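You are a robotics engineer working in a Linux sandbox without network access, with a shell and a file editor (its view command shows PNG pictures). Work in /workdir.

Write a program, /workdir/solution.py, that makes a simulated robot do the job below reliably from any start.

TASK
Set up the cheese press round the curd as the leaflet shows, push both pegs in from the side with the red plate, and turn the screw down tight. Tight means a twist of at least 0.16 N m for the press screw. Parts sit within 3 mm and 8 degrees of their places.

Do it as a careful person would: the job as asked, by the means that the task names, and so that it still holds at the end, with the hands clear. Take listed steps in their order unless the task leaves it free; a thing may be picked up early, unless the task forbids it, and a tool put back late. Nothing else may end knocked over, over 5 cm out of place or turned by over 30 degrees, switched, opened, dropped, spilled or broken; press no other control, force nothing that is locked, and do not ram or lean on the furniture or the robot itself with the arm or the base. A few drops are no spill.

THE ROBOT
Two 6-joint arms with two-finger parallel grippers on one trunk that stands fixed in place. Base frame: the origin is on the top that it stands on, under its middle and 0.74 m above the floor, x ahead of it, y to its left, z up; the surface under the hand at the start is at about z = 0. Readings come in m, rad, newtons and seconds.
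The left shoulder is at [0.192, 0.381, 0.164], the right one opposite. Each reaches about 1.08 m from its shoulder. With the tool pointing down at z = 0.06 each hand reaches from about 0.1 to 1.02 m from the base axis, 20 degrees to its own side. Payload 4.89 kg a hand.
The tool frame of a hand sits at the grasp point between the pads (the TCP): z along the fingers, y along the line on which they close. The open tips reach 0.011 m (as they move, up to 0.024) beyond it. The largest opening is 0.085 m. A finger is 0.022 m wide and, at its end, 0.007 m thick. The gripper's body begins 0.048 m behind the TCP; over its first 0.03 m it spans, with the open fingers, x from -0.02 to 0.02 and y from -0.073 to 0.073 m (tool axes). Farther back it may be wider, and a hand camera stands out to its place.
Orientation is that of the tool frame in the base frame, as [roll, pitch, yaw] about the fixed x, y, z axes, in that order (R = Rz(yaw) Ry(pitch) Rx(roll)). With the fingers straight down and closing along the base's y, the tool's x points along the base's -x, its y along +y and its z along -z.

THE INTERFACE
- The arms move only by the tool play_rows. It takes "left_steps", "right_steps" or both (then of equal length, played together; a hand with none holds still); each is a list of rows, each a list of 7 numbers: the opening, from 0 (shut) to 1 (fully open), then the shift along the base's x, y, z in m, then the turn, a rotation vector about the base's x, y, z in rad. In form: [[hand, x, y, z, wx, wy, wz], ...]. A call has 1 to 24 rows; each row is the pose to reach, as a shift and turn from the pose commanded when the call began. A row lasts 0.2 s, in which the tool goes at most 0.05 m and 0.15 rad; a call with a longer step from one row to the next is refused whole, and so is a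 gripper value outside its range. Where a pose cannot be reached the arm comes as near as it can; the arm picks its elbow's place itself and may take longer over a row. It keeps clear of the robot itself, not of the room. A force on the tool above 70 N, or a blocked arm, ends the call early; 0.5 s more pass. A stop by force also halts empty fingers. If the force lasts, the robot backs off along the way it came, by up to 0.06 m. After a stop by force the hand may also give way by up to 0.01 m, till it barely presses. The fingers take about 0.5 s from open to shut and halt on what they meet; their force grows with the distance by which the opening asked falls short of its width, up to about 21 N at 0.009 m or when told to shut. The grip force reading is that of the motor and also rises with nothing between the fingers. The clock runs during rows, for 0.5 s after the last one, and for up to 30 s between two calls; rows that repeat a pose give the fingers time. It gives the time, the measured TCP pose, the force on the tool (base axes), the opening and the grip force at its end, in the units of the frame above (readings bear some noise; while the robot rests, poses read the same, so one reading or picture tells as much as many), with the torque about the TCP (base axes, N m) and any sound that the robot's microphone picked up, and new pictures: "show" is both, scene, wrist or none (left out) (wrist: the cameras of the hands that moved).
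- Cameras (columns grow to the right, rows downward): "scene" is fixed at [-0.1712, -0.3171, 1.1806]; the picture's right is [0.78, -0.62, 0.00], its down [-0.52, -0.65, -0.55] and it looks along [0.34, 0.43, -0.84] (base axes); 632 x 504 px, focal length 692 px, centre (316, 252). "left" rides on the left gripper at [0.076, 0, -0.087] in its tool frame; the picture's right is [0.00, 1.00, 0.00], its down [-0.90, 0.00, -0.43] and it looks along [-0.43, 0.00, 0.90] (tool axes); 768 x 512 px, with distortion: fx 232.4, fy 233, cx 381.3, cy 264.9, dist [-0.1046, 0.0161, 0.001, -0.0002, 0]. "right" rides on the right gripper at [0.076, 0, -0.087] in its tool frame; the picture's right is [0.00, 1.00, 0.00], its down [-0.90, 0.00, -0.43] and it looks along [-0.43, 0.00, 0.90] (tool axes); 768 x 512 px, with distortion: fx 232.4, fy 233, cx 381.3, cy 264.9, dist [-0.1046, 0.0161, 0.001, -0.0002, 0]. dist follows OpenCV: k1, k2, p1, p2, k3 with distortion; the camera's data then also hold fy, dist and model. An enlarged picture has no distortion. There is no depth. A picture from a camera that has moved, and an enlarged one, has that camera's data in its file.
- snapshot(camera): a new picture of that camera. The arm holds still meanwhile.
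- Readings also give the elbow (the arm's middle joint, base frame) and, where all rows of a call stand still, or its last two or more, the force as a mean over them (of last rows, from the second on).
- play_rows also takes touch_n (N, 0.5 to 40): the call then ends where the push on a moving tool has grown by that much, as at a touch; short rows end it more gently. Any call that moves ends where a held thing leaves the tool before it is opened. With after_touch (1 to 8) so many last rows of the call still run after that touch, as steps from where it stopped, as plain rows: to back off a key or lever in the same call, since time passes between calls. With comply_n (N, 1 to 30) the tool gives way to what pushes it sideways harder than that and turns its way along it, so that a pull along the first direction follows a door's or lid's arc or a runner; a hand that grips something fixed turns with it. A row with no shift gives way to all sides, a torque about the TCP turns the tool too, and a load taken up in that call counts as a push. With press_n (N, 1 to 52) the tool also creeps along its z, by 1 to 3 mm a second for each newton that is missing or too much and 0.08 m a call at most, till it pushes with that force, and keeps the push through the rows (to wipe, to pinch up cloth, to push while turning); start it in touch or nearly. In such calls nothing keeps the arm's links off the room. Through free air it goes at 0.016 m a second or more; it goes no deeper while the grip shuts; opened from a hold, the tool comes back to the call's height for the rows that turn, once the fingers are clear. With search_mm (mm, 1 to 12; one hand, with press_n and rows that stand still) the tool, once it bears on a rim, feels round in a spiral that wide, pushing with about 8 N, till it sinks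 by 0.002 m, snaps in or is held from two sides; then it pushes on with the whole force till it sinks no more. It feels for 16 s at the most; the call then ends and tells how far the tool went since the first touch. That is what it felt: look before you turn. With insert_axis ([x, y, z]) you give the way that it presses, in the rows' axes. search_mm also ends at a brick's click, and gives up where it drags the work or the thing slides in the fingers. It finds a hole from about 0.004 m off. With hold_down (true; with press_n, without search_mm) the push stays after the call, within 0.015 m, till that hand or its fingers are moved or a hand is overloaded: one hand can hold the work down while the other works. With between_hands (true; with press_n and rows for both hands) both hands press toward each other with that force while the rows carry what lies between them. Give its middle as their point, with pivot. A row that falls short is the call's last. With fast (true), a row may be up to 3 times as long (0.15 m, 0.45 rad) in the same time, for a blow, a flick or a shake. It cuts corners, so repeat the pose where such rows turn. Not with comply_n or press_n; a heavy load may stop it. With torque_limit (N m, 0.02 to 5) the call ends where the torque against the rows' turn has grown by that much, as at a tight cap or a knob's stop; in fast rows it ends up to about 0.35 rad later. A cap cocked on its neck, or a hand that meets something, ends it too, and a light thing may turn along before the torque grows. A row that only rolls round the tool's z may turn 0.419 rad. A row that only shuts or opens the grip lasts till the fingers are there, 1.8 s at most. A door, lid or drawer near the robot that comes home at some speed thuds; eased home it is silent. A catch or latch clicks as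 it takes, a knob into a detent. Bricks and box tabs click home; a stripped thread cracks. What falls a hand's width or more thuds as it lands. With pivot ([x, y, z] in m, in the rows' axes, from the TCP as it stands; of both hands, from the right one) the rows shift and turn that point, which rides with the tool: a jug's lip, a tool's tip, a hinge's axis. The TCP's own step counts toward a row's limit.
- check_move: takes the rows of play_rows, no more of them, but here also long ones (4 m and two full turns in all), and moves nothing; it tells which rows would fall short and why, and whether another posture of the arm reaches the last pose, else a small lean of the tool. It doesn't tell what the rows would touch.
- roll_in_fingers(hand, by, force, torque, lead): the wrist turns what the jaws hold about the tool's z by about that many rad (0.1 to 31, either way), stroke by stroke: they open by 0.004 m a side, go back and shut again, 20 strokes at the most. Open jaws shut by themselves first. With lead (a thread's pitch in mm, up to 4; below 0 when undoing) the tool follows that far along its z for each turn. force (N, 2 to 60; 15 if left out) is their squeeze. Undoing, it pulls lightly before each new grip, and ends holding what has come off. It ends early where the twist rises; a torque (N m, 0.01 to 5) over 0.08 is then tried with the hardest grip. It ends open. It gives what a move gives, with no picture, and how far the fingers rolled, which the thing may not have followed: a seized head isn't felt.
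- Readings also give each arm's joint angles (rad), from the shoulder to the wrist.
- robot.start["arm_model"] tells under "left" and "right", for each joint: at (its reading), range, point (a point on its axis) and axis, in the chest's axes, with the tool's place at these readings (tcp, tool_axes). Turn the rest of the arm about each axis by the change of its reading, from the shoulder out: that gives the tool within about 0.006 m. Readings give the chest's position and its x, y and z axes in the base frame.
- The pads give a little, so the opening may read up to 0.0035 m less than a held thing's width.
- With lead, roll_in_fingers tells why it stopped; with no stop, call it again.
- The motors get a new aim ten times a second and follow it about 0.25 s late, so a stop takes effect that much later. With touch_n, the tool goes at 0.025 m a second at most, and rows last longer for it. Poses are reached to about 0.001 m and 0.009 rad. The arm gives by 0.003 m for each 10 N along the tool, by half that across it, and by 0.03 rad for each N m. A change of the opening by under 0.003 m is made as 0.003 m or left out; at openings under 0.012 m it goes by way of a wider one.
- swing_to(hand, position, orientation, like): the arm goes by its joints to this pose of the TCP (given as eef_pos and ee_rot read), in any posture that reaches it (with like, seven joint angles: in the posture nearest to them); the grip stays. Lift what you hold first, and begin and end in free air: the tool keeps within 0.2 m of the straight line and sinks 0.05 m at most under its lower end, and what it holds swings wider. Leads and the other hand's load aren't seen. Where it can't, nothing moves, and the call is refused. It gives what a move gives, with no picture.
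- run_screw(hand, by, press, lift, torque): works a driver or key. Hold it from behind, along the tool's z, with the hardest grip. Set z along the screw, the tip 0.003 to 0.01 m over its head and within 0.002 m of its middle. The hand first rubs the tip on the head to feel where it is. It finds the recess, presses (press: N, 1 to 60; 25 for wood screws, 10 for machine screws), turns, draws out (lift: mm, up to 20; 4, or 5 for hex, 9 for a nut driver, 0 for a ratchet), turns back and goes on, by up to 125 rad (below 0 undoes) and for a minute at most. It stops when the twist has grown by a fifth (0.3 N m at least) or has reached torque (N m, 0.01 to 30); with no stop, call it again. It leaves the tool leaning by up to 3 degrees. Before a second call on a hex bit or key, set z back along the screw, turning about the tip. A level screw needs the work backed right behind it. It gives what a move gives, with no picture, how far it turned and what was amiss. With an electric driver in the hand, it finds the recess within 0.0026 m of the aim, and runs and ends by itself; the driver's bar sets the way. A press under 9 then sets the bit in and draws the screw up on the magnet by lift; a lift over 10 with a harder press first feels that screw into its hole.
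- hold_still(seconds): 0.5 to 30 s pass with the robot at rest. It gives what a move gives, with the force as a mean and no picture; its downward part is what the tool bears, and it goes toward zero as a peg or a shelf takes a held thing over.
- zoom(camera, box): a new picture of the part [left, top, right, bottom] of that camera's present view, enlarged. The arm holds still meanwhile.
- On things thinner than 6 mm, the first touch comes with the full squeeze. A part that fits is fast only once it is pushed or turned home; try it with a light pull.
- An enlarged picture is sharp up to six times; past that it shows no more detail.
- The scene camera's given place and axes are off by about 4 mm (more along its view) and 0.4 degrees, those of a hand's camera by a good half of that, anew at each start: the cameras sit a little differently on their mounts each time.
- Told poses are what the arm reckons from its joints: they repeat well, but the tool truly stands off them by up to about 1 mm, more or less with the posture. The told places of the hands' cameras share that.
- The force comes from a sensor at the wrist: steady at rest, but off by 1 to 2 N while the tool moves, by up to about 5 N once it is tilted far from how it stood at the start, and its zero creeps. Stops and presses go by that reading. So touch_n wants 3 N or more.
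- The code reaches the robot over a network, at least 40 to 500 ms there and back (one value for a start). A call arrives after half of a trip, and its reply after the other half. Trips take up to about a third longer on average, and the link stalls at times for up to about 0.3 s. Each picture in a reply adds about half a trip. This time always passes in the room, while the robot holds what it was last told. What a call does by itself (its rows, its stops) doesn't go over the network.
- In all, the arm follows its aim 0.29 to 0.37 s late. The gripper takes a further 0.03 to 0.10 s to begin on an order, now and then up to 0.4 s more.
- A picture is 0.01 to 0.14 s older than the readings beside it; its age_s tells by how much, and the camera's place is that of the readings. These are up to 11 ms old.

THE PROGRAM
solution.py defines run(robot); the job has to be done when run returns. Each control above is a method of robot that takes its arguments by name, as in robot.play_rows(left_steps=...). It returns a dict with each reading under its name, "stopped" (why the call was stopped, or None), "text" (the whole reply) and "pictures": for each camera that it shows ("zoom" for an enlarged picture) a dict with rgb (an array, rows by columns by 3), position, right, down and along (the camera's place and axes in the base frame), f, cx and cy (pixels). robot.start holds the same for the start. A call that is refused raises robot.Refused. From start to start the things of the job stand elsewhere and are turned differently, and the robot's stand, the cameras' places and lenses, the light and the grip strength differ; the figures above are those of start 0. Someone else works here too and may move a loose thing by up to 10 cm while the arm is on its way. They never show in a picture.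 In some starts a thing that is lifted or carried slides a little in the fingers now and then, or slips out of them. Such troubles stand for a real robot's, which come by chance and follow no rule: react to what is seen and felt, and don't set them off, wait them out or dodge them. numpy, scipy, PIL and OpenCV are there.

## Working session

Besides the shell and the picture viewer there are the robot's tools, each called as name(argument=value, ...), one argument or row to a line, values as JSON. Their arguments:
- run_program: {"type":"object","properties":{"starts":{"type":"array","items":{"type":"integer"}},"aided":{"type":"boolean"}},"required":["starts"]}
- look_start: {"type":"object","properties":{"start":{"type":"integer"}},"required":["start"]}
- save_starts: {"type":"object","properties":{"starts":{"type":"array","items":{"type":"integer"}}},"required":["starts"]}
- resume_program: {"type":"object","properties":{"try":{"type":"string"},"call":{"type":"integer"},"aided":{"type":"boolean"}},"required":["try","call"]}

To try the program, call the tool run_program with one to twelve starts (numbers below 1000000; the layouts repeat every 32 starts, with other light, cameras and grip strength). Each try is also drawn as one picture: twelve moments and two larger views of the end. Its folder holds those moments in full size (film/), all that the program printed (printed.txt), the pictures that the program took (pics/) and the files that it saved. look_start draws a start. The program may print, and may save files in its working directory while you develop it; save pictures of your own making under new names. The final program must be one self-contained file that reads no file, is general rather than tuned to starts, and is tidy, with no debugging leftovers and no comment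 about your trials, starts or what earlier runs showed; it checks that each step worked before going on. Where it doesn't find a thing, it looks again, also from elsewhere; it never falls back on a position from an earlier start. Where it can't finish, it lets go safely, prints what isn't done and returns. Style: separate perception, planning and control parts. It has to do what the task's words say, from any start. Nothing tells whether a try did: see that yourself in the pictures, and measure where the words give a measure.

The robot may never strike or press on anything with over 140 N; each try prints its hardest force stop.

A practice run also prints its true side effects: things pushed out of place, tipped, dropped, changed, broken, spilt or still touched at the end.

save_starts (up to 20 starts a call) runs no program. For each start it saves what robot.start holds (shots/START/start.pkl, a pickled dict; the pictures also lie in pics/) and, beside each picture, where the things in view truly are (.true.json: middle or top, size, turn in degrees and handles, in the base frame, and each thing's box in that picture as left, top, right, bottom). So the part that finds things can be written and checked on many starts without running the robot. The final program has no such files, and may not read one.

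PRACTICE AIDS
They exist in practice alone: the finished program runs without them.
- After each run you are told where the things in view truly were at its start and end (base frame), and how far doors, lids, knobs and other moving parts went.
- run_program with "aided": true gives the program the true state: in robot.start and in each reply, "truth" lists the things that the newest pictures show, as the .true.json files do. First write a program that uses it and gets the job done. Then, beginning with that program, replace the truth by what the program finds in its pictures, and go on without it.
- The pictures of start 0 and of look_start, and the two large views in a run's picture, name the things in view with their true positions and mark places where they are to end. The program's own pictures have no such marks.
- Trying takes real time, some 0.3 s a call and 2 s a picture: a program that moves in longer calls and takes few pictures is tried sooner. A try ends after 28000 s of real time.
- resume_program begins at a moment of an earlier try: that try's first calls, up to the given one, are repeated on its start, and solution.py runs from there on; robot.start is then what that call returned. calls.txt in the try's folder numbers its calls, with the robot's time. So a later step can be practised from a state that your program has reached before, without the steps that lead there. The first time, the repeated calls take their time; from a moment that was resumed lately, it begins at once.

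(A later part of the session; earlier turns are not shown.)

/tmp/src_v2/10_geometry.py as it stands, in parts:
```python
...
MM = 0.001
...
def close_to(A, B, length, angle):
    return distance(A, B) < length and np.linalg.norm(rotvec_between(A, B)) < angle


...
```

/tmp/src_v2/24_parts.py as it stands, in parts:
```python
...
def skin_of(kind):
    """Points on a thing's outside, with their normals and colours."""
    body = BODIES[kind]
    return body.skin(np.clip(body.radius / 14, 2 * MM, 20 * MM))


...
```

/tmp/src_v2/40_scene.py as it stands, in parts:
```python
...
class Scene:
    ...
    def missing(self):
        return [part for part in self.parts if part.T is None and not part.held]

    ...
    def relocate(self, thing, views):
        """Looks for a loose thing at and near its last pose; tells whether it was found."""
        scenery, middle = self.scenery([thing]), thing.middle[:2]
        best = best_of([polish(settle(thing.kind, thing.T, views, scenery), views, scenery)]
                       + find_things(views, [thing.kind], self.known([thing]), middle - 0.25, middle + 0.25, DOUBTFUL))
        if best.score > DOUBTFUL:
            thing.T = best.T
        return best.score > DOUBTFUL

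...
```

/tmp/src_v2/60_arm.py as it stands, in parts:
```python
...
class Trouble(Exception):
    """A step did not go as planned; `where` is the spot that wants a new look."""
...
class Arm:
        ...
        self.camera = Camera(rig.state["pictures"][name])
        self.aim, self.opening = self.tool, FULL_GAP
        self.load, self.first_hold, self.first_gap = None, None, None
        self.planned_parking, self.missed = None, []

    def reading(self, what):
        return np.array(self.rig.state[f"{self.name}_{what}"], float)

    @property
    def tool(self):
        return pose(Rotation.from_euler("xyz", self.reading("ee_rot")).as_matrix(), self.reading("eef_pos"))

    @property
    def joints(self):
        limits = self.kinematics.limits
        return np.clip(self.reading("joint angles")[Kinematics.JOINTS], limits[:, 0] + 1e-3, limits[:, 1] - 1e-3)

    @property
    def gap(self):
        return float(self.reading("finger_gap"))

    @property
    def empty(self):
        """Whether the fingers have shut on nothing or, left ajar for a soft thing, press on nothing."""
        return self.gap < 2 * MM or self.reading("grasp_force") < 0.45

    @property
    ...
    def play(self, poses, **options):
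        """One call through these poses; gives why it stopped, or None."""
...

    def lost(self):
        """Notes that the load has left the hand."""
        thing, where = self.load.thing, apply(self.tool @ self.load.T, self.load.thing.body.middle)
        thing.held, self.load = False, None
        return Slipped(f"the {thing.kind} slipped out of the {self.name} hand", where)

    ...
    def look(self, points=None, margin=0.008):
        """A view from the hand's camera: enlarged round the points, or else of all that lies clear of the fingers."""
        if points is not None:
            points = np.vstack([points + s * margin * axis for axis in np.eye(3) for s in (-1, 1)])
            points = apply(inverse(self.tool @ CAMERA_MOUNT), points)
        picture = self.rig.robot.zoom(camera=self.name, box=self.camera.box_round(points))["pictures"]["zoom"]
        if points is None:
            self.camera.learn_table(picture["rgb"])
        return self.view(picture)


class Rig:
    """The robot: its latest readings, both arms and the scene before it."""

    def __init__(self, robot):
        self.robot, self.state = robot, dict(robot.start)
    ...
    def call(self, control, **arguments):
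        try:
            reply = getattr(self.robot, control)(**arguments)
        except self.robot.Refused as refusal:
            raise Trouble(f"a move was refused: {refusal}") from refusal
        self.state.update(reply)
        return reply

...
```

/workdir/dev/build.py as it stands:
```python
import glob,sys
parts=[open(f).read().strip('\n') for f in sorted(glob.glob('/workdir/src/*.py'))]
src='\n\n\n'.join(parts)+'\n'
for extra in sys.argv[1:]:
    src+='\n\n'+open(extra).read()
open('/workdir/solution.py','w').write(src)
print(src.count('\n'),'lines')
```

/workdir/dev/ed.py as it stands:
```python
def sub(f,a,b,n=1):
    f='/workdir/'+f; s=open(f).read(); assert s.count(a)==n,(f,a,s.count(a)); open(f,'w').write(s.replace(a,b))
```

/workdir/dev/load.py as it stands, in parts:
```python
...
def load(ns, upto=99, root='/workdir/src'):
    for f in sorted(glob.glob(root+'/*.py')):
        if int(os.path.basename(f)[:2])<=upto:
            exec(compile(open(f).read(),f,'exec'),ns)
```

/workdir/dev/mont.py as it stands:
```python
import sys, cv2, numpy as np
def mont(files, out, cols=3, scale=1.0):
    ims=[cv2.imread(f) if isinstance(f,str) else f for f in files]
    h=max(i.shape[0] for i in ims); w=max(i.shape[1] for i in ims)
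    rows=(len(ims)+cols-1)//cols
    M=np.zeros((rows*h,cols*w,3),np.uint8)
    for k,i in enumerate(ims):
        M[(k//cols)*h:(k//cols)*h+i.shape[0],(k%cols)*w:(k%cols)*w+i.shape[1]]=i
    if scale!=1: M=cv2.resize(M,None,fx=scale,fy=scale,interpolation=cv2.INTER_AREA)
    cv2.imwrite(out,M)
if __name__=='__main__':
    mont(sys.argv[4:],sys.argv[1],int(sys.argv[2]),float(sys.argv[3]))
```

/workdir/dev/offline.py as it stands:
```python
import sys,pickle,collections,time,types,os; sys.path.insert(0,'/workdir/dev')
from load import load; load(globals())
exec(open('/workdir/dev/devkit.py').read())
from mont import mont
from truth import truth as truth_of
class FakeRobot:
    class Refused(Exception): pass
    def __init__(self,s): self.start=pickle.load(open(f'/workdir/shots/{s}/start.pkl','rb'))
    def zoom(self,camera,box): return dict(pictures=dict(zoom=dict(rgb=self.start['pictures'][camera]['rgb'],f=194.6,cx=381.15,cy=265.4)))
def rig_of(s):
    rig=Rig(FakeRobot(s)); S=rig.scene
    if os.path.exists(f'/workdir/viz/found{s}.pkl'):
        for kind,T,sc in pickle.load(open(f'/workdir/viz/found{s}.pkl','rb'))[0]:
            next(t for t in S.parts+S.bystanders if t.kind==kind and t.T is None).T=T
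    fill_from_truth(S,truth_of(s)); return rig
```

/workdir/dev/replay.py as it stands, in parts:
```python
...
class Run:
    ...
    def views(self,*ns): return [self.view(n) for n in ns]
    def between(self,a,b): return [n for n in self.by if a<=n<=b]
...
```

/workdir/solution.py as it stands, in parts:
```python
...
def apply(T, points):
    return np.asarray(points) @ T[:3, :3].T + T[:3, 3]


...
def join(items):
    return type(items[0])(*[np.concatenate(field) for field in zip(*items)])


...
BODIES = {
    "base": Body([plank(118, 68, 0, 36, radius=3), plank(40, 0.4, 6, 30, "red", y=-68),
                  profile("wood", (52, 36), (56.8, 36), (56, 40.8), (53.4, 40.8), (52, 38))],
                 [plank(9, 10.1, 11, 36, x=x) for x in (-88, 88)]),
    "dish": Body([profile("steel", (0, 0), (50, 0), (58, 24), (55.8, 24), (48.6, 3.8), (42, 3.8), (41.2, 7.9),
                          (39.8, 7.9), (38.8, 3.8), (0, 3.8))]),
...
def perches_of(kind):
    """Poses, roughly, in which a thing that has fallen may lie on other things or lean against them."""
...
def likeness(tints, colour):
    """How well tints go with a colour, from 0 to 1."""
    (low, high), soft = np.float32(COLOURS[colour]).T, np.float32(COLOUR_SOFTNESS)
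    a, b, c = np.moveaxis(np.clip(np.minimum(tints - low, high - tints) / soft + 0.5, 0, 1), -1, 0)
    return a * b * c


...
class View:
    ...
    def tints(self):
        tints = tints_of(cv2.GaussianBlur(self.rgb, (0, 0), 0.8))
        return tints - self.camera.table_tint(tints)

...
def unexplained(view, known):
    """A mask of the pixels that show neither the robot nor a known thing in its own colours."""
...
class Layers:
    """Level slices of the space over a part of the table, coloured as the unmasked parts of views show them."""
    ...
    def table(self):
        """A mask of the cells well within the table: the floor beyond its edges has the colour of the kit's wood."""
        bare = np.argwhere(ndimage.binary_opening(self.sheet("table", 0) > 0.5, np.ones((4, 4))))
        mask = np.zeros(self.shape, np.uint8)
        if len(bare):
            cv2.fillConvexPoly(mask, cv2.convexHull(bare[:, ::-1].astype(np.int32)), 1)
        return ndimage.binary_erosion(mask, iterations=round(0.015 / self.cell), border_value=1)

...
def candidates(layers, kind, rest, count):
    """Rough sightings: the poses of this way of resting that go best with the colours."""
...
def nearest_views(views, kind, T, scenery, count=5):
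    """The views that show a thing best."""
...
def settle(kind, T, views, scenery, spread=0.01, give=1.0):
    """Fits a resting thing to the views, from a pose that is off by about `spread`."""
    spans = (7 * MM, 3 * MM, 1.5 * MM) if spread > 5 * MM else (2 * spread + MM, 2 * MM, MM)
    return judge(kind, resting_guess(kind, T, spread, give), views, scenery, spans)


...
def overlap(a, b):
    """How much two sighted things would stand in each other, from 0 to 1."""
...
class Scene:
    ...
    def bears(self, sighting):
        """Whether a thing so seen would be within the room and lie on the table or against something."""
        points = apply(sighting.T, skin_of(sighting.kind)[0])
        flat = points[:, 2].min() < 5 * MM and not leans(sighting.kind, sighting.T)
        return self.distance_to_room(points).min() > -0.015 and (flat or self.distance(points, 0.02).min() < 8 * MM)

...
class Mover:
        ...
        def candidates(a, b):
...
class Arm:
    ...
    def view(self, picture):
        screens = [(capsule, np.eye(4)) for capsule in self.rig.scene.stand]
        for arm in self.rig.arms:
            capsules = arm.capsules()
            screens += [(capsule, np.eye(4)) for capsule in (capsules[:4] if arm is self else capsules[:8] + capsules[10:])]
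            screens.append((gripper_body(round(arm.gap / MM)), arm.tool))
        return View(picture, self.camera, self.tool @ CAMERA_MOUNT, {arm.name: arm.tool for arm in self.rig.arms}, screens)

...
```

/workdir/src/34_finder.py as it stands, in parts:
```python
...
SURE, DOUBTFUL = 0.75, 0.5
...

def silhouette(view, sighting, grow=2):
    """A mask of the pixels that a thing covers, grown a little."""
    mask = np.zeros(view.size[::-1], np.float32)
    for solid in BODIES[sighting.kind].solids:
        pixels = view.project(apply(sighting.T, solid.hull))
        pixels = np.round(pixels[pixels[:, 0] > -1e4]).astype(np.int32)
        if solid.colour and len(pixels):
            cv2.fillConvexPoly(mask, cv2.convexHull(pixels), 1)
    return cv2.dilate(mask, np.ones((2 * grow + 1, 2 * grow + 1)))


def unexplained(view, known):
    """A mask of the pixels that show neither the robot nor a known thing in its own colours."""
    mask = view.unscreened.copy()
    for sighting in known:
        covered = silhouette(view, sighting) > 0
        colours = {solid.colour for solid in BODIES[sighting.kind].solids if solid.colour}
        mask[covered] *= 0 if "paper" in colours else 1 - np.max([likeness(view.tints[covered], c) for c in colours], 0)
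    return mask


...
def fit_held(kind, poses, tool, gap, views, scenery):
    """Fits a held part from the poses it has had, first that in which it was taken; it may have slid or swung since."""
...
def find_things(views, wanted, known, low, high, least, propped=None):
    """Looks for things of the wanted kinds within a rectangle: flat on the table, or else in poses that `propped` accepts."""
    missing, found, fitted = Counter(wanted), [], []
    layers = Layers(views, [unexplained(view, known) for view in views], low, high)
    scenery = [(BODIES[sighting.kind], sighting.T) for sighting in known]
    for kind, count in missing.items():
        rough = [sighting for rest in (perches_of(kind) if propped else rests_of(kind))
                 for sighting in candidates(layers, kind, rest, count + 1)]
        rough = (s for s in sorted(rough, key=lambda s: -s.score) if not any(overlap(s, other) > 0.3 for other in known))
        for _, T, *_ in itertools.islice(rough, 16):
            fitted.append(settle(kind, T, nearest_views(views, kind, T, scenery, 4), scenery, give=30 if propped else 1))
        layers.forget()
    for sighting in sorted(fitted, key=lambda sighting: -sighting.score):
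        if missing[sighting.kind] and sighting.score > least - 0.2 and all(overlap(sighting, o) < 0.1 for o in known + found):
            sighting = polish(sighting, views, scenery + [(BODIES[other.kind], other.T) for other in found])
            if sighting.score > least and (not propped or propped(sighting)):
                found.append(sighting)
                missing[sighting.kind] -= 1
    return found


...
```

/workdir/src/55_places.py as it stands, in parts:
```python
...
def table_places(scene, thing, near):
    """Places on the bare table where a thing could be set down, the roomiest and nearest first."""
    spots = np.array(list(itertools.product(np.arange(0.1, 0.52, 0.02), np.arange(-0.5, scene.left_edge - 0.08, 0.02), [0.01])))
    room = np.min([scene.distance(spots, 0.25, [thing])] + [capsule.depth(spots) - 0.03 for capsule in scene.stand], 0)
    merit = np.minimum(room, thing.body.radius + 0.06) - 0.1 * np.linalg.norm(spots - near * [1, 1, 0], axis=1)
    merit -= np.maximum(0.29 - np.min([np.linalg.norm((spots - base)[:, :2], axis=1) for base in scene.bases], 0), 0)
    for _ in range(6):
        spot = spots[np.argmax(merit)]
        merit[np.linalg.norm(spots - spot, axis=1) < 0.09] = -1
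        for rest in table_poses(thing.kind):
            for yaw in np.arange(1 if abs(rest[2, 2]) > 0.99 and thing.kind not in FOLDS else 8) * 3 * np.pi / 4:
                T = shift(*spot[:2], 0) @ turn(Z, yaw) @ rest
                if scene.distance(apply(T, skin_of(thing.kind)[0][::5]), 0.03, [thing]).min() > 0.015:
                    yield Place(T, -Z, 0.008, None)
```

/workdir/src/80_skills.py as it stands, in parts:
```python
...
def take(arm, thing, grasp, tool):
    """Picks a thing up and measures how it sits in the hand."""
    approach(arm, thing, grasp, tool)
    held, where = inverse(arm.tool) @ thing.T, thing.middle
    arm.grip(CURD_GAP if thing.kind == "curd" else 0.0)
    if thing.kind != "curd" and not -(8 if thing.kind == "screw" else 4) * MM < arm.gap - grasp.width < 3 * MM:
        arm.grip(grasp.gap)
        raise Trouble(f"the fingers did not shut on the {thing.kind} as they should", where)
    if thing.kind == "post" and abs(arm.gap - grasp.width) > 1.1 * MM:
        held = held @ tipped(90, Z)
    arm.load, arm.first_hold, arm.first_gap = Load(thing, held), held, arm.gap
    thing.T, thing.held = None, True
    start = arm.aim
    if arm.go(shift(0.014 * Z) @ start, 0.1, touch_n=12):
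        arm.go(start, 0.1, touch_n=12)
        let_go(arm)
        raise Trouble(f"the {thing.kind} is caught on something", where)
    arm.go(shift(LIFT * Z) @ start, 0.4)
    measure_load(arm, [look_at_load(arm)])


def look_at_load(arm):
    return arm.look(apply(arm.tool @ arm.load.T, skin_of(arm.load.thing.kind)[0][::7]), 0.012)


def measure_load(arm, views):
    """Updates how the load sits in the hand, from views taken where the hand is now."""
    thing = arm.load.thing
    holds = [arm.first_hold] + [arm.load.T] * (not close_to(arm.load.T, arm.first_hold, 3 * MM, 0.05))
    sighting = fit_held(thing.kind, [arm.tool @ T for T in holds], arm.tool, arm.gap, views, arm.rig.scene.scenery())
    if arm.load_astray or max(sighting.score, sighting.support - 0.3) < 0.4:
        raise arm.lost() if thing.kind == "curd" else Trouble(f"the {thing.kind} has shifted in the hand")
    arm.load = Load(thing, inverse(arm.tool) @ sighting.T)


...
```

```bash
cd /workdir && python dev/build.py && cat > /tmp/p14.py <<'EOF'
exec(open('/workdir/dev/replay.py').read())
R=Run('058_start14')
ns=R.between(439,450); print(ns,[R.by[n]['pic'] for n in ns])
os.system('python dev/mont.py /tmp/m14.png 2 0.8 '+' '.join(R.by[n]['pic'] for n in ns))
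for t in R.by[ns[-1]]['truth']:
    if 'peg' in t['name']: print(t)
EOF
python /tmp/p14.py; cp /tmp/final_v2.py solution.py
```

```text
3249 lines
[441, 443, 446, 449] ['/workdir/runs/058_start14/pics/485_zoom.png', '/workdir/runs/058_start14/pics/487_zoom.png', '/workdir/runs/058_start14/pics/490_zoom.png', '/workdir/runs/058_start14/pics/493_zoom.png']
{'name': 'locking peg', 'centre': [0.338, 0.137, 0.182], 'size': [0.016, 0.061, 0.016], 'yaw': -87.0, 'tilt': 11, 'foot_top_z': [0.173, 0.191]}
{'name': 'locking peg', 'centre': [0.301, 0.286, 0.043], 'size': [0.016, 0.061, 0.016], 'yaw': -66.0, 'tilt': 50, 'foot_top_z': [0.028, 0.057]}
```

View /tmp/m14.png

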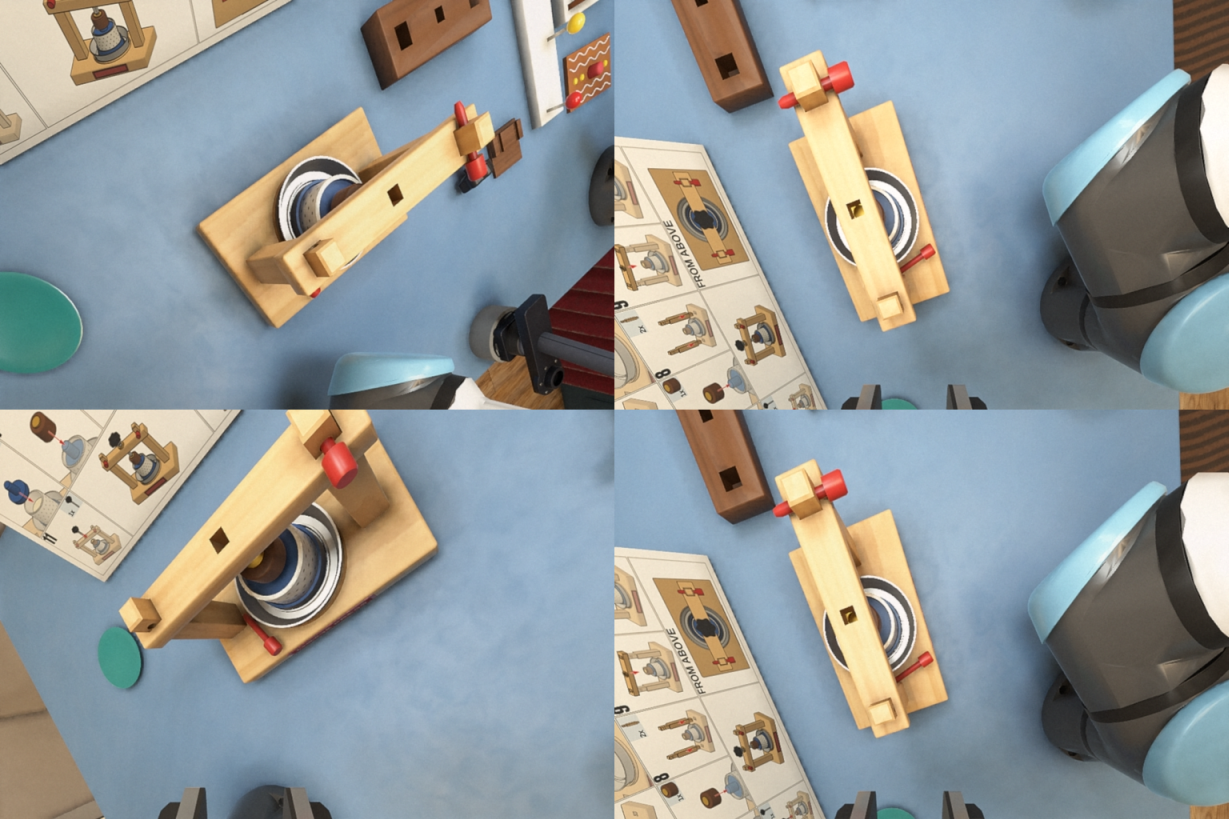

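```bash
cd /workdir && head -20 dev/offline.py && cat > /tmp/p14.py <<'EOF'
exec(open('/workdir/dev/replay.py').read())
R=Run('058_start14')
ns=R.between(439,450); views=R.views(*ns)
S=R.rig.scene
print([ (p.kind,p.fitted,p.T is None) for p in S.parts])
spot=np.array([0.298,0.271,0.108]); low,high=np.maximum(spot - [0.3, 0.3, 1], S.LOW), np.minimum(spot + [0.3, 0.3, 1], S.HIGH)
known=S.known()
layers=Layers(views,[unexplained(v,known) for v in views],low[:2],high[:2])
scenery=S.scenery()
rough=[s for rest in perches_of('peg') for s in candidates(layers,'peg',rest,2)]
for s in sorted(rough,key=lambda s:-s.score)[:25]:
    ov=max(overlap(s,o) for o in known)
    f=settle('peg',s.T,nearest_views(views,'peg',s.T,scenery,4),scenery,give=30)
    print(round(s.score,2),np.round(apply(s.T,BODIES['peg'].middle),3),np.round(s.T[:3,2],2),'ov',round(ov,2),'->',round(f.score,2),round(f.support,2),np.round(apply(f.T,BODIES['peg'].middle),3),np.round(f.T[:3,2],2), [ (o.kind,round(overlap(f,o),2)) for o in known if overlap(f,o)>0],S.bears(f))
print('table mask', layers.table[tuple(((np.array([0.301,0.286])-layers.low)/layers.cell).astype(int))])
EOF
python dev/build.py; python /tmp/p14.py; cp /tmp/final_v2.py solution.py
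```

```text
import sys,pickle,collections,time,types,os; sys.path.insert(0,'/workdir/dev')
from load import load; load(globals())
exec(open('/workdir/dev/devkit.py').read())
from mont import mont
from truth import truth as truth_of
class FakeRobot:
    class Refused(Exception): pass
    def __init__(self,s): self.start=pickle.load(open(f'/workdir/shots/{s}/start.pkl','rb'))
    def zoom(self,camera,box): return dict(pictures=dict(zoom=dict(rgb=self.start['pictures'][camera]['rgb'],f=194.6,cx=381.15,cy=265.4)))
def rig_of(s):
    rig=Rig(FakeRobot(s)); S=rig.scene
    if os.path.exists(f'/workdir/viz/found{s}.pkl'):
        for kind,T,sc in pickle.load(open(f'/workdir/viz/found{s}.pkl','rb'))[0]:
            next(t for t in S.parts+S.bystanders if t.kind==kind and t.T is None).T=T
    fill_from_truth(S,truth_of(s)); return rig
3249 lines
[('base', False, False), ('dish', True, False), ('drainer', True, False), ('curd', True, False), ('hoop', True, False), ('follower', True, False), ('block', True, False), ('post', True, False), ('post', True, False), ('beam', True, False), ('peg', True, False), ('peg', False, True), ('screw', False, False)]
table mask True
```

```bash
cd /workdir && grep -n "silhouette\|unexplained" src/*.py && cat > /tmp/e.py <<'EOF'
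exec(open('/workdir/dev/ed.py').read())
sub('src/34_finder.py','''def silhouette(view, sighting, grow=2):
    """A mask of the pixels that a thing covers, grown a little."""
''','''def silhouette(view, sighting, grow=2, colour=None):
    """A mask of the pixels that a thing covers, or only its pieces of one colour, grown a little."""
''')
sub('src/34_finder.py','''        if solid.colour and len(pixels):
''','''        if solid.colour and colour in (None, solid.colour) and len(pixels):
''')
sub('src/34_finder.py','''        covered = silhouette(view, sighting) > 0
        colours = {solid.colour for solid in BODIES[sighting.kind].solids if solid.colour}
        mask[covered] *= 0 if "paper" in colours else 1 - np.max([likeness(view.tints[covered], c) for c in colours], 0)
''','''        for colour in {solid.colour for solid in BODIES[sighting.kind].solids if solid.colour}:
            covered = silhouette(view, sighting, colour=colour) > 0
            mask[covered] *= 0 if colour == "paper" else 1 - likeness(view.tints[covered], colour)
''')
EOF
python /tmp/e.py; python dev/build.py; python /tmp/p14.py; cp /tmp/final_v2.py solution.py
```

```text
src/34_finder.py:14:def silhouette(view, sighting, grow=2):
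src/34_finder.py:25:def unexplained(view, known):
src/34_finder.py:29:        covered = silhouette(view, sighting) > 0
src/34_finder.py:251:    layers = Layers(views, [unexplained(view, known) for view in views], low, high)
src/34_finder.py:272:                                          1 - np.max([silhouette(view, sighting, 3) for sighting in known], 0)) for view in views]
src/40_scene.py:214:        layers = Layers(views, [unexplained(view, others) for view in views], last[:2, 3] - 0.3, last[:2, 3] + 0.3)
3249 lines
[('base', False, False), ('dish', True, False), ('drainer', True, False), ('curd', True, False), ('hoop', True, False), ('follower', True, False), ('block', True, False), ('post', True, False), ('post', True, False), ('beam', True, False), ('peg', True, False), ('peg', False, True), ('screw', False, False)]
0.78 [0.286 0.28  0.067] [-0.25 -0.06 -0.97] ov 0.0 -> 0.51 0.58 [0.287 0.281 0.058] [-0.32 -0.08 -0.94] [('base', np.float64(0.23))] True
0.77 [0.283 0.28  0.031] [-0.25 -0.06 -0.97] ov 0.73 -> 0.0 0.0 [0.284 0.28  0.014] [-0.25 -0.06 -0.97] [('base', np.float64(0.4))] True
0.77 [0.286 0.28  0.067] [-0.25 -0.04 -0.97] ov 0.0 -> 0.49 0.6 [0.284 0.279 0.061] [-0.26  0.02 -0.96] [('base', np.float64(0.18))] True
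0.77 [0.289 0.283 0.029] [-0.5  -0.16 -0.85] ov 0.76 -> 0.0 0.0 [0.289 0.283 0.029] [-0.5  -0.16 -0.85] [('base', np.float64(0.76))] True
0.76 [0.304 0.286 0.045] [-0.95 -0.31  0.11] ov 0.0 -> 0.89 0.94 [0.303 0.286 0.041] [-0.95 -0.3   0.1 ] [('base', np.float64(0.1))] True
0.75 [0.286 0.28  0.03 ] [-0.25 -0.06  0.97] ov 0.42 -> 0.69 0.72 [0.288 0.282 0.029] [-0.3  -0.11  0.95] [('base', np.float64(0.41))] True
0.73 [0.283 0.28  0.069] [ 0. -0. -1.] ov 0.0 -> 0.43 0.52 [0.283 0.279 0.065] [-0.14  0.03 -0.99] [('base', np.float64(0.12))] True
0.73 [0.28  0.277 0.03 ] [0.19 0.18 0.97] ov 0.42 -> 0.64 0.71 [0.275 0.279 0.024] [0.28 0.05 0.96] [('base', np.float64(0.41))] True
0.73 [0.286 0.283 0.03 ] [-0.24 -0.1   0.97] ov 0.42 -> 0.69 0.71 [0.288 0.282 0.029] [-0.31 -0.11  0.95] [('base', np.float64(0.42))] True
0.73 [0.283 0.28  0.049] [ 0. -0. -1.] ov 0.53 -> 0.49 0.57 [0.28  0.279 0.045] [-0.26  0.03 -0.96] [('base', np.float64(0.56))] True
0.73 [0.277 0.28  0.03 ] [ 0.26 -0.02  0.97] ov 0.42 -> 0.68 0.74 [0.275 0.279 0.023] [0.28 0.01 0.96] [('base', np.float64(0.42))] True
0.72 [0.286 0.28  0.031] [-0.25  0.04 -0.97] ov 0.73 -> 0.0 0.0 [0.285 0.282 0.021] [-0.23  0.02 -0.97] [('base', np.float64(0.55))] True
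0.71 [0.298 0.286 0.025] [-0.72 -0.27 -0.64] ov 0.88 -> 0.0 0.0 [0.298 0.286 0.025] [-0.72 -0.27 -0.64] [('base', np.float64(0.88))] True
0.71 [0.304 0.286 0.049] [-0.9  -0.25  0.36] ov 0.0 -> 0.9 0.94 [0.303 0.286 0.041] [-0.95 -0.3   0.1 ] [('base', np.float64(0.1))] True
0.71 [0.292 0.283 0.029] [-0.52 -0.1  -0.85] ov 0.76 -> 0.4 0.59 [0.282 0.28  0.031] [-0.84 -0.29 -0.46] [('base', np.float64(0.4))] True
0.7 [0.298 0.286 0.026] [-0.7  -0.19 -0.69] ov 0.84 -> 0.0 0.0 [0.298 0.286 0.026] [-0.7  -0.19 -0.69] [('base', np.float64(0.84))] True
0.7 [0.301 0.283 0.055] [-0.87 -0.25 -0.43] ov 0.0 -> 0.89 0.94 [0.303 0.286 0.041] [-0.95 -0.3   0.1 ] [('base', np.float64(0.1))] True
0.69 [0.274 0.274 0.027] [0.45 0.28 0.85] ov 0.29 -> 0.6 0.66 [0.275 0.275 0.025] [0.27 0.23 0.93] [('base', np.float64(0.41))] True
0.69 [0.301 0.286 0.061] [-0.72 -0.27 -0.64] ov 0.0 -> 0.77 0.82 [0.304 0.287 0.042] [-0.95 -0.3   0.02] [('base', np.float64(0.08))] True
0.69 [0.298 0.283 0.048] [-0.94 -0.31 -0.15] ov 0.0 -> 0.89 0.94 [0.303 0.286 0.041] [-0.95 -0.3   0.1 ] [('base', np.float64(0.1))] True
0.69 [0.286 0.289 0.027] [-0.2  -0.49  0.85] ov 0.47 -> 0.71 0.73 [0.292 0.286 0.019] [-0.45 -0.25  0.86] [('base', np.float64(0.61))] True
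0.68 [0.292 0.283 0.027] [-0.55 -0.07  0.83] ov 0.5 -> 0.72 0.75 [0.292 0.281 0.019] [-0.47 -0.05  0.88] [('base', np.float64(0.6))] True
0.68 [0.292 0.283 0.027] [-0.5  -0.16  0.85] ov 0.47 -> 0.71 0.74 [0.297 0.284 0.024] [-0.66 -0.2   0.73] [('base', np.float64(0.65))] True
0.67 [0.295 0.283 0.061] [-0.74 -0.19 -0.64] ov 0.0 -> 0.61 0.7 [0.298 0.285 0.057] [-0.73 -0.22 -0.65] [('base', np.float64(0.08))] True
0.67 [0.298 0.286 0.025] [-0.74 -0.19 -0.64] ov 0.88 -> 0.0 0.0 [0.298 0.286 0.025] [-0.74 -0.19 -0.64] [('base', np.float64(0.88))] True
table mask True
```

```bash
cd /workdir && cat > /tmp/e.py <<'EOF'
exec(open('/workdir/dev/ed.py').read())
sub('src/34_finder.py','''        if missing[sighting.kind] and sighting.score > least - 0.2 and all(overlap(sighting, o) < 0.1 for o in known + found):
''','''        leeway = 0.25 if propped and sighting.score > SURE else 0.1
        if missing[sighting.kind] and sighting.score > least - 0.2 and all(overlap(sighting, o) < leeway for o in known + found):
''')
sub('src/40_scene.py','''middle - 0.25, middle + 0.25, DOUBTFUL))''','''middle - 0.25, middle + 0.25, 0.65))''')
sub('src/60_arm.py','''        """Whether the fingers have shut on nothing or, left ajar for a soft thing, press on nothing."""
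        return self.gap < 2 * MM or self.reading("grasp_force") < 0.45
''','''        """Whether the fingers have shut on nothing or, left ajar for a soft thing, go on pressing on nothing."""
        for _ in range(3):
            if self.gap < 2 * MM or self.reading("grasp_force") > 0.45:
                return self.gap < 2 * MM
            self.rig.call("hold_still", seconds=0.5)
        return True
''')
EOF
python /tmp/e.py; grep -n "\.empty" src/*.py dev/*.py; grep -v "    held \|wind" runs/058_start2/log.txt | awk '/== curd/{f=1} f' | cut -c1-200 | head -40; grep -n "grasp_force\|grip" runs/058_start2/calls.txt | head -5; sed -n 1,3p runs/058_start2/calls.txt
```

```text
src/60_arm.py:119:            if self.load and self.empty:
[143 342s c169] == curd curd left cost 7.58 g3.00 w56/74 tilt 45 side None at [0.339 0.27  0.027] park -1.0
[147 380s c170]     refit curd 0.88 v1 d[-0.9  0.2 -0.3] r4 e[ 0.  -0.1 -0.1]
[149 382s c170]     refit curd 0.89 v1 d[ 0.1 -0.2  0.3] r1 e[ 0.2 -0.3  0.2]
[151 386s c170]     go touch 5 -> False off[-0.4 -0.3 -0.3] F[ 0.8  0.6 -0.9] gap 74.0
[152 386s c170]   STOP play_rows stopped in row 3 (left hand): the held thing left the tool; the commanded pose is now the measured one
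[153 388s c170]   STOP play_rows stopped in row 3 (left hand): the held thing left the tool; the commanded pose is now the measured one
[154 389s c170]   STOP play_rows stopped in row 3 (left hand): the held thing left the tool; the commanded pose is now the measured one
[154 390s c170]     grip gap 53.7 f0.1
[156 394s c170] TROUBLE the curd slipped out of the left hand
[156 394s c170] -- look_again [0.339 0.27  0.088]
[169 428s c193]     relocate_press True
[169 428s c196]     refit saucer 0.66 v4 d[-0.1  1.   0. ] r3 
[169 428s c197] |     found | curd 0.93 [0.31 0.29]
[169 428s c197]   lies curd [274.7  32.1  17.7] axis [ 0. -0.  1.]
[169 428s c203] == curd curd left cost 2.32 g0.00 w56/74 tilt 0 side 0 at [0.311 0.286 0.018] park -1.0
[172 462s c203]     refit curd 0.91 v1 d[ 0.  -0.8 -0.2] r1 e[ 0.4 -0.4 -0.5]
[174 464s c203]     refit curd 0.88 v1 d[ 0.1  0.2 -0.1] r0 e[ 0.5 -0.3 -0.5]
[176 468s c203]     go touch 5 -> False off[ 0.  -0.2 -0. ] F[0.  0.  0.5] gap 73.7
[177 468s c203]   STOP play_rows stopped in row 3 (left hand): the held thing left the tool; the commanded pose is now the measured one
[178 471s c203]     grip gap 51.6 f0.4
[182 480s c203] TROUBLE the curd slipped out of the left hand
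[182 480s c204] -- look_again [0.35  0.013 0.116]
[193 510s c240] -- search_table 
[251 646s c349]   STOP (off) curd [0.351, -0.005, 0.326] tilt 18 9000 mm
[251 646s c349] -- search_table 
[280 712s c353]     refit base 0.84 v4 d[0. 0. 0.] r0 e[0.4 0.3 0.4]
[280 712s c380]     relocate_press True
[280 712s c382]     refit hoop 0.75 v4 d[ 0.4 -0.4 -0.5] r2 e[ 0.4 -0.5  0.4]
[280 712s c382]     refit follower 0.81 v4 d[-0.6 -0.2 -0.2] r2 e[ 0.3  0.1 -0.2]
[280 712s c383]     refit block 0.83 v4 d[-0.5 -0.   0.5] r1 e[ 0.5 -0.1 -0. ]
[280 712s c383]     refit post 0.85 v4 d[-0.2  0.   0.4] r10 e[0.7 0.3 0.4]
[280 712s c383]     refit post 0.89 v4 d[ 0.1 -0.2  0.9] r8 e[ 0.3 -0.6  0.4]
[280 712s c384]     refit beam 0.87 v4 d[-0.1 -0.1  0.4] r3 e[ 0.7 -0.9  0.8]
[280 712s c384]     refit peg 0.96 v4 d[-0.5  0.2  0.7] r1 e[ 0.7 -0.4  0.5]
[280 712s c384]     refit peg 0.93 v4 d[-0.4 -0.1  0. ] r3 e[-0.2  0.2  0.6]
[280 712s c385]     refit screw 0.80 v4 d[-0.4  0.1  0.4] r32 e[ 0.7 -0.2  0.3]
[280 712s c386]     refit leaflet 0.88 v4 d[-0.3 -0.2  0.4] r4 
[280 712s c386]     refit holder 0.84 v4 d[-0.5 -0.3 -0.4] r2 e[ 0.1 -0.3  0.1]
[280 712s c386]     refit rest 0.73 v4 d[-0.6 -0.3  0.1] r5 e[ 0.2 -0.3 -0.5]
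[280 712s c386]     refit saucer 0.84 v4 d[-0.1 -0.1 -0.1] r2 
1 0.1 s zoom
2 0.2 s zoom
3 5.6 s play_rows
```

```bash
cd /workdir && grep -h "grip gap 5[0-9]\.[0-9] f[0-9]\.[0-9]$" runs/0[3-5]*/log.txt | awk '{print $(NF-1), $NF}' | sort | uniq -c | sort -k3 | head -70; grep -n "def colour_match" -A22 src/30_camera.py
```

```text
      1 50.4 f0.0
      2 51.1 f0.0
      2 51.2 f0.0
      1 50.7 f0.1
      1 50.8 f0.1
      1 51.1 f0.1
      1 51.2 f0.1
      1 53.7 f0.1
      1 50.8 f0.2
      1 51.6 f0.4
      1 51.3 f0.8
      1 51.6 f1.0
      1 52.7 f1.0
      1 51.1 f1.2
      1 51.7 f1.3
      2 51.6 f1.3
      1 51.1 f1.4
      1 51.2 f1.4
      1 52.0 f1.4
      1 51.5 f1.5
      1 51.7 f1.5
      1 51.8 f1.5
      1 51.2 f1.6
      1 51.4 f1.6
      1 51.6 f1.6
      2 51.5 f1.6
      1 51.4 f1.7
      1 51.5 f1.7
      1 51.6 f1.7
      1 51.7 f1.7
      1 52.1 f1.7
      2 51.2 f1.7
      2 51.3 f1.7
      1 51.3 f1.8
      1 51.9 f1.8
      2 51.2 f1.8
      2 51.7 f1.8
      1 51.4 f1.9
      1 52.2 f1.9
      2 51.1 f1.9
      2 51.5 f1.9
      2 51.6 f1.9
      1 52.0 f2.0
      1 52.2 f2.0
      2 51.5 f2.0
      2 51.7 f2.0
      3 51.6 f2.0
      6 51.2 f2.0
      1 51.1 f2.1
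      2 51.6 f2.1
      1 51.1 f2.2
      1 51.2 f2.2
      1 51.5 f2.2
      2 50.8 f2.2
      1 50.0 f2.3
      1 51.2 f2.3
      1 51.3 f2.3
      1 51.6 f2.3
      1 51.9 f2.3
      3 51.1 f2.3
      1 50.4 f2.4
      1 51.4 f2.4
      1 51.7 f2.4
      3 51.1 f2.4
      1 51.1 f2.5
      1 51.6 f2.5
      1 50.8 f2.6
      1 51.6 f2.6
      2 51.3 f2.6
      1 51.3 f2.7
240:def colour_match(kind, T, views, scenery):
241-    """The share of a thing's surface that has the right colour in the views."""
242-    votes = np.concatenate([[]] + [colour_votes(kind, T, view, scenery)[1] for view in views])
243-    return votes.sum() / (len(votes) + 2)
```

```bash
cd /workdir && for f in $(grep -l "grip gap 5[01]\.[0-9] f0\.[0-2]$" runs/0[3-5]*/log.txt); do echo "## $f"; grep -v "    held " $f | grep -B3 -A3 "grip gap 5[01]\.[0-9] f0\.[0-2]$" | cut -c1-150 | head -16; done | head -130; sed -n 222,239p src/30_camera.py
```

```text
## runs/039_start67/log.txt
[132 324s c77]     grip gap 51.5 f1.7
[137 335s c78]   SOUND thud
[137 339s c78]   STOP (made) drop of curd at [0.363 0.305 0.1  ]
[138 341s c78]     grip gap 51.2 f0.1
[138 341s c78] TROUBLE the left hand's grip was unsteady
[142 344s c81]     refit base 0.94 v2 d[-0.1 -0.3  0.3] r1 e[-0.2 -0.4 -1.2]
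[142 344s c81]     refit drainer 0.78 v2 d[-1.   1.2 -0.1] r1 e[ 0.4  0.2 -1.3]
## runs/040_start104/log.txt
[164 367s c154]     grip gap 51.1 f2.1
[168 371s c154]   SOUND thud
[168 376s c154]   STOP (made) drop of curd at [0.556 0.222 0.277]
[169 377s c154]     grip gap 51.1 f0.0
[169 377s c154] TROUBLE the curd slipped out of the left hand
[169 377s c154] -- look_again [0.556 0.222 0.277]
[182 411s c167]     relocate_press True
## runs/040_start96/log.txt
[159 367s c109]     go touch 5 -> False off[ 0.2 -0.3 -0.1] F[-0.5  0.3  0.3] gap 73.6
[160 368s c109]     grip gap 51.6 f2.1
[164 377s c109]   STOP (made) drop of curd at [0.408 0.355 0.116]
[165 379s c109]     grip gap 51.2 f0.0
[165 379s c109] TROUBLE the curd slipped out of the left hand
[165 379s c109] -- look_again [0.408 0.355 0.116]
[177 412s c126] |     found | curd 0.69 [0.5  0.39]
## runs/041_start102/log.txt
[108 270s c78]     go touch 5 -> False off[ 0.3 -0.  -0.3] F[-0.5 -0.1  0.9] gap 73.7
[109 272s c78]     grip gap 51.1 f2.4
[113 281s c79]   STOP (made) drop of curd at [0.428 0.243 0.117]
[114 283s c79]     grip gap 51.1 f0.1
[114 283s c79] TROUBLE the curd slipped out of the left hand
[114 283s c79] -- look_again [0.428 0.243 0.117]
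[127 322s c97]     relocate_press True
## runs/041_start105/log.txt
[188 486s c163]     go touch 5 -> False off[-0.2  0.1 -0. ] F[0.6 0.  0.4] gap 73.9
[189 487s c163]     grip gap 51.9 f2.3
[193 497s c164]   STOP (made) drop of curd at [0.366 0.012 0.115]
[194 498s c164]     grip gap 50.4 f0.0
[194 498s c164] TROUBLE the curd slipped out of the left hand
[194 498s c164] -- look_again [0.367 0.012 0.115]
[206 530s c181]     refit screw 0.68 v4 d[-0.3  0.  -0.3] r51 e[-0.1  0.2 -1.1]
## runs/041_start109/log.txt
[132 330s c100]     go touch 5 -> False off[ 0.2  0.7 -0.3] F[-0.7  0.   0. ] gap 74.0
[133 331s c100]     grip gap 51.6 f2.5
[137 340s c100]   STOP (made) drop of curd at [0.526 0.291 0.196]
[138 342s c100]     grip gap 51.2 f0.0
[138 342s c100] TROUBLE the curd slipped out of the left hand
[138 342s c100] -- look_again [0.526 0.291 0.196]
[150 375s c117] |     found | curd 0.92 [0.44 0.33]
## runs/041_start111/log.txt
[163 391s c130]     grip gap 51.4 f2.4
[167 394s c131]   SOUND thud
[167 400s c131]   STOP (made) drop of curd at [0.402 0.022 0.162]
[168 402s c131]     grip gap 50.8 f0.2
[168 402s c131] TROUBLE the curd slipped out of the right hand
[168 402s c131] -- look_again [0.402 0.022 0.161]
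[182 442s c146]     refit hoop 0.45 v4 d[0. 0. 0.] r0 e[-10.7  -5.6   0.3]
## runs/041_start114/log.txt
[156 366s c115]     grip gap 51.4 f1.6
[160 369s c115]   SOUND thud
[160 373s c115]   STOP (made) drop of curd at [0.383 0.55  0.238]
[161 374s c115]     grip gap 51.1 f0.0
[161 374s c115] TROUBLE the curd slipped out of the left hand
[161 374s c115] -- look_again [0.383 0.55  0.238]
[174 408s c126] |     found | curd 0.88 [0.36 0.59]
## runs/041_start98/log.txt
[145 316s c106] -- search_table 
[152 344s c107]   STOP play_rows stopped in row 6 (left hand): the held thing left the tool; the commanded pose is now the measured one
[152 344s c107]   SOUND thud
[153 348s c107]     grip gap 50.7 f0.1
[153 348s c107] TROUBLE the left hand's grip was unsteady
[153 348s c107] -- search_table 
[182 383s c110]     refit base 0.82 v4 d[0. 0. 0.] r0 e[-0.1  0.  -0.1]
## runs/058_start18/log.txt
[131 309s c118]     grip gap 51.1 f2.3
[135 312s c118]   STOP play_rows stopped in row 16 (left hand): the held thing left the tool; the commanded pose is now the measured one
[135 312s c118]   SOUND thud
[136 318s c118]     grip gap 50.8 f0.1
[136 318s c118] TROUBLE the curd slipped out of the left hand
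[136 318s c118] -- look_again [0.383 0.547 0.237]
[149 353s c133] |     found | curd 0.89 [0.35 0.59]
    return guesses


def colour_votes(kind, T, view, scenery):
    """For the points of a thing's surface that a view should show: their colours, and how well the view agrees."""
    points, normals, colours = skin_of(kind)
    points, normals = apply(T, points), normals @ T[:3, :3].T
    pixels = view.project(points)
    shown = view.shows(pixels) & (np.sum(normals * unit(view.eye - points), 1) > 0.25) & colours.astype(bool)
    shown[shown] = ~hidden(points[shown] + MM * normals[shown], view.eye, [(BODIES[kind], T)] + scenery + view.screens)
    columns, rows = np.round(pixels[shown]).astype(int).T
    tints, colours = view.tints[rows, columns], colours[shown]
    votes = np.zeros(len(colours))
    for colour in set(colours):
        votes[colours == colour] = likeness(tints[colours == colour], colour)
    return colours, votes
```

```bash
cd /workdir && cat > /tmp/e.py <<'EOF'
exec(open('/workdir/dev/ed.py').read())
sub('src/60_arm.py','''    @property
    def empty(self):
        """Whether the fingers have shut on nothing or, left ajar for a soft thing, go on pressing on nothing."""
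        for _ in range(3):
            if self.gap < 2 * MM or self.reading("grasp_force") > 0.45:
                return self.gap < 2 * MM
            self.rig.call("hold_still", seconds=0.5)
        return True

''','')
sub('src/60_arm.py','if self.load and self.empty:','if self.load and self.is_empty():')
sub('src/60_arm.py','''    def lost(self):
''','''    def sight_load(self, views):
        """The load as it shows in views taken where the hand is now, or None."""
        holds = [self.first_hold] + [self.load.T] * (not close_to(self.load.T, self.first_hold, 3 * MM, 0.05))
        sighting = fit_held(self.load.thing.kind, [self.tool @ T for T in holds], self.tool, self.gap, views,
                            self.rig.scene.scenery())
        return sighting if max(sighting.score, sighting.support - 0.3) > 0.4 else None

    def is_empty(self):
        """Whether the fingers have shut on nothing or, left ajar for a soft load, neither feel it nor are seen with it."""
        return self.gap < 2 * MM or self.reading("grasp_force") < 0.45 and not self.sight_load([self.look_at_load()])

    def lost(self):
''')
sub('src/60_arm.py','''        for _ in range(3):
            if not self.play([self.aim] * 3):''','''        for _ in range(6):
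            if not self.play([self.aim] * 3):''')
sub('src/60_arm.py','''        return self.view(picture)


class Rig''','''        return self.view(picture)

    def look_at_load(self):
        return self.look(apply(self.tool @ self.load.T, skin_of(self.load.thing.kind)[0][::7]), 0.012)


class Rig''')
sub('src/80_skills.py','''def look_at_load(arm):
    return arm.look(apply(arm.tool @ arm.load.T, skin_of(arm.load.thing.kind)[0][::7]), 0.012)


''','')
sub('src/80_skills.py','''    thing = arm.load.thing
    holds = [arm.first_hold] + [arm.load.T] * (not close_to(arm.load.T, arm.first_hold, 3 * MM, 0.05))
    sighting = fit_held(thing.kind, [arm.tool @ T for T in holds], arm.tool, arm.gap, views, arm.rig.scene.scenery())
    if arm.load_astray or max(sighting.score, sighting.support - 0.3) < 0.4:
        raise arm.lost() if thing.kind == "curd" else Trouble(f"the {thing.kind} has shifted in the hand")
''','''    thing, sighting = arm.load.thing, arm.sight_load(views)
    if arm.load_astray or not sighting:
        raise arm.lost() if arm.is_empty() else Trouble(f"the {thing.kind} has shifted in the hand")
''')
EOF
python /tmp/e.py; sed -i 's/look_at_load(arm)/arm.look_at_load()/g' src/*.py; grep -n "look_at_load\|\.empty" src/*.py dev/*.py; grep -n "load_astray" src/*.py
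```

```text
src/60_arm.py:143:        return self.gap < 2 * MM or self.reading("grasp_force") < 0.45 and not self.sight_load([self.look_at_load()])
src/60_arm.py:244:    def look_at_load(self):
src/80_skills.py:75:    measure_load(arm, [arm.look_at_load()])
src/80_skills.py:95:        views.append(arm.look_at_load())
src/90_main.py:68:                measure_load(arm, [arm.look_at_load()])
src/60_arm.py:58:    def load_astray(self):
src/60_arm.py:169:                if self.load and not self.load_astray and len(legs) > 1:
src/60_arm.py:172:                    if self.load_astray:
src/80_skills.py:81:    if arm.load_astray or not sighting:
```

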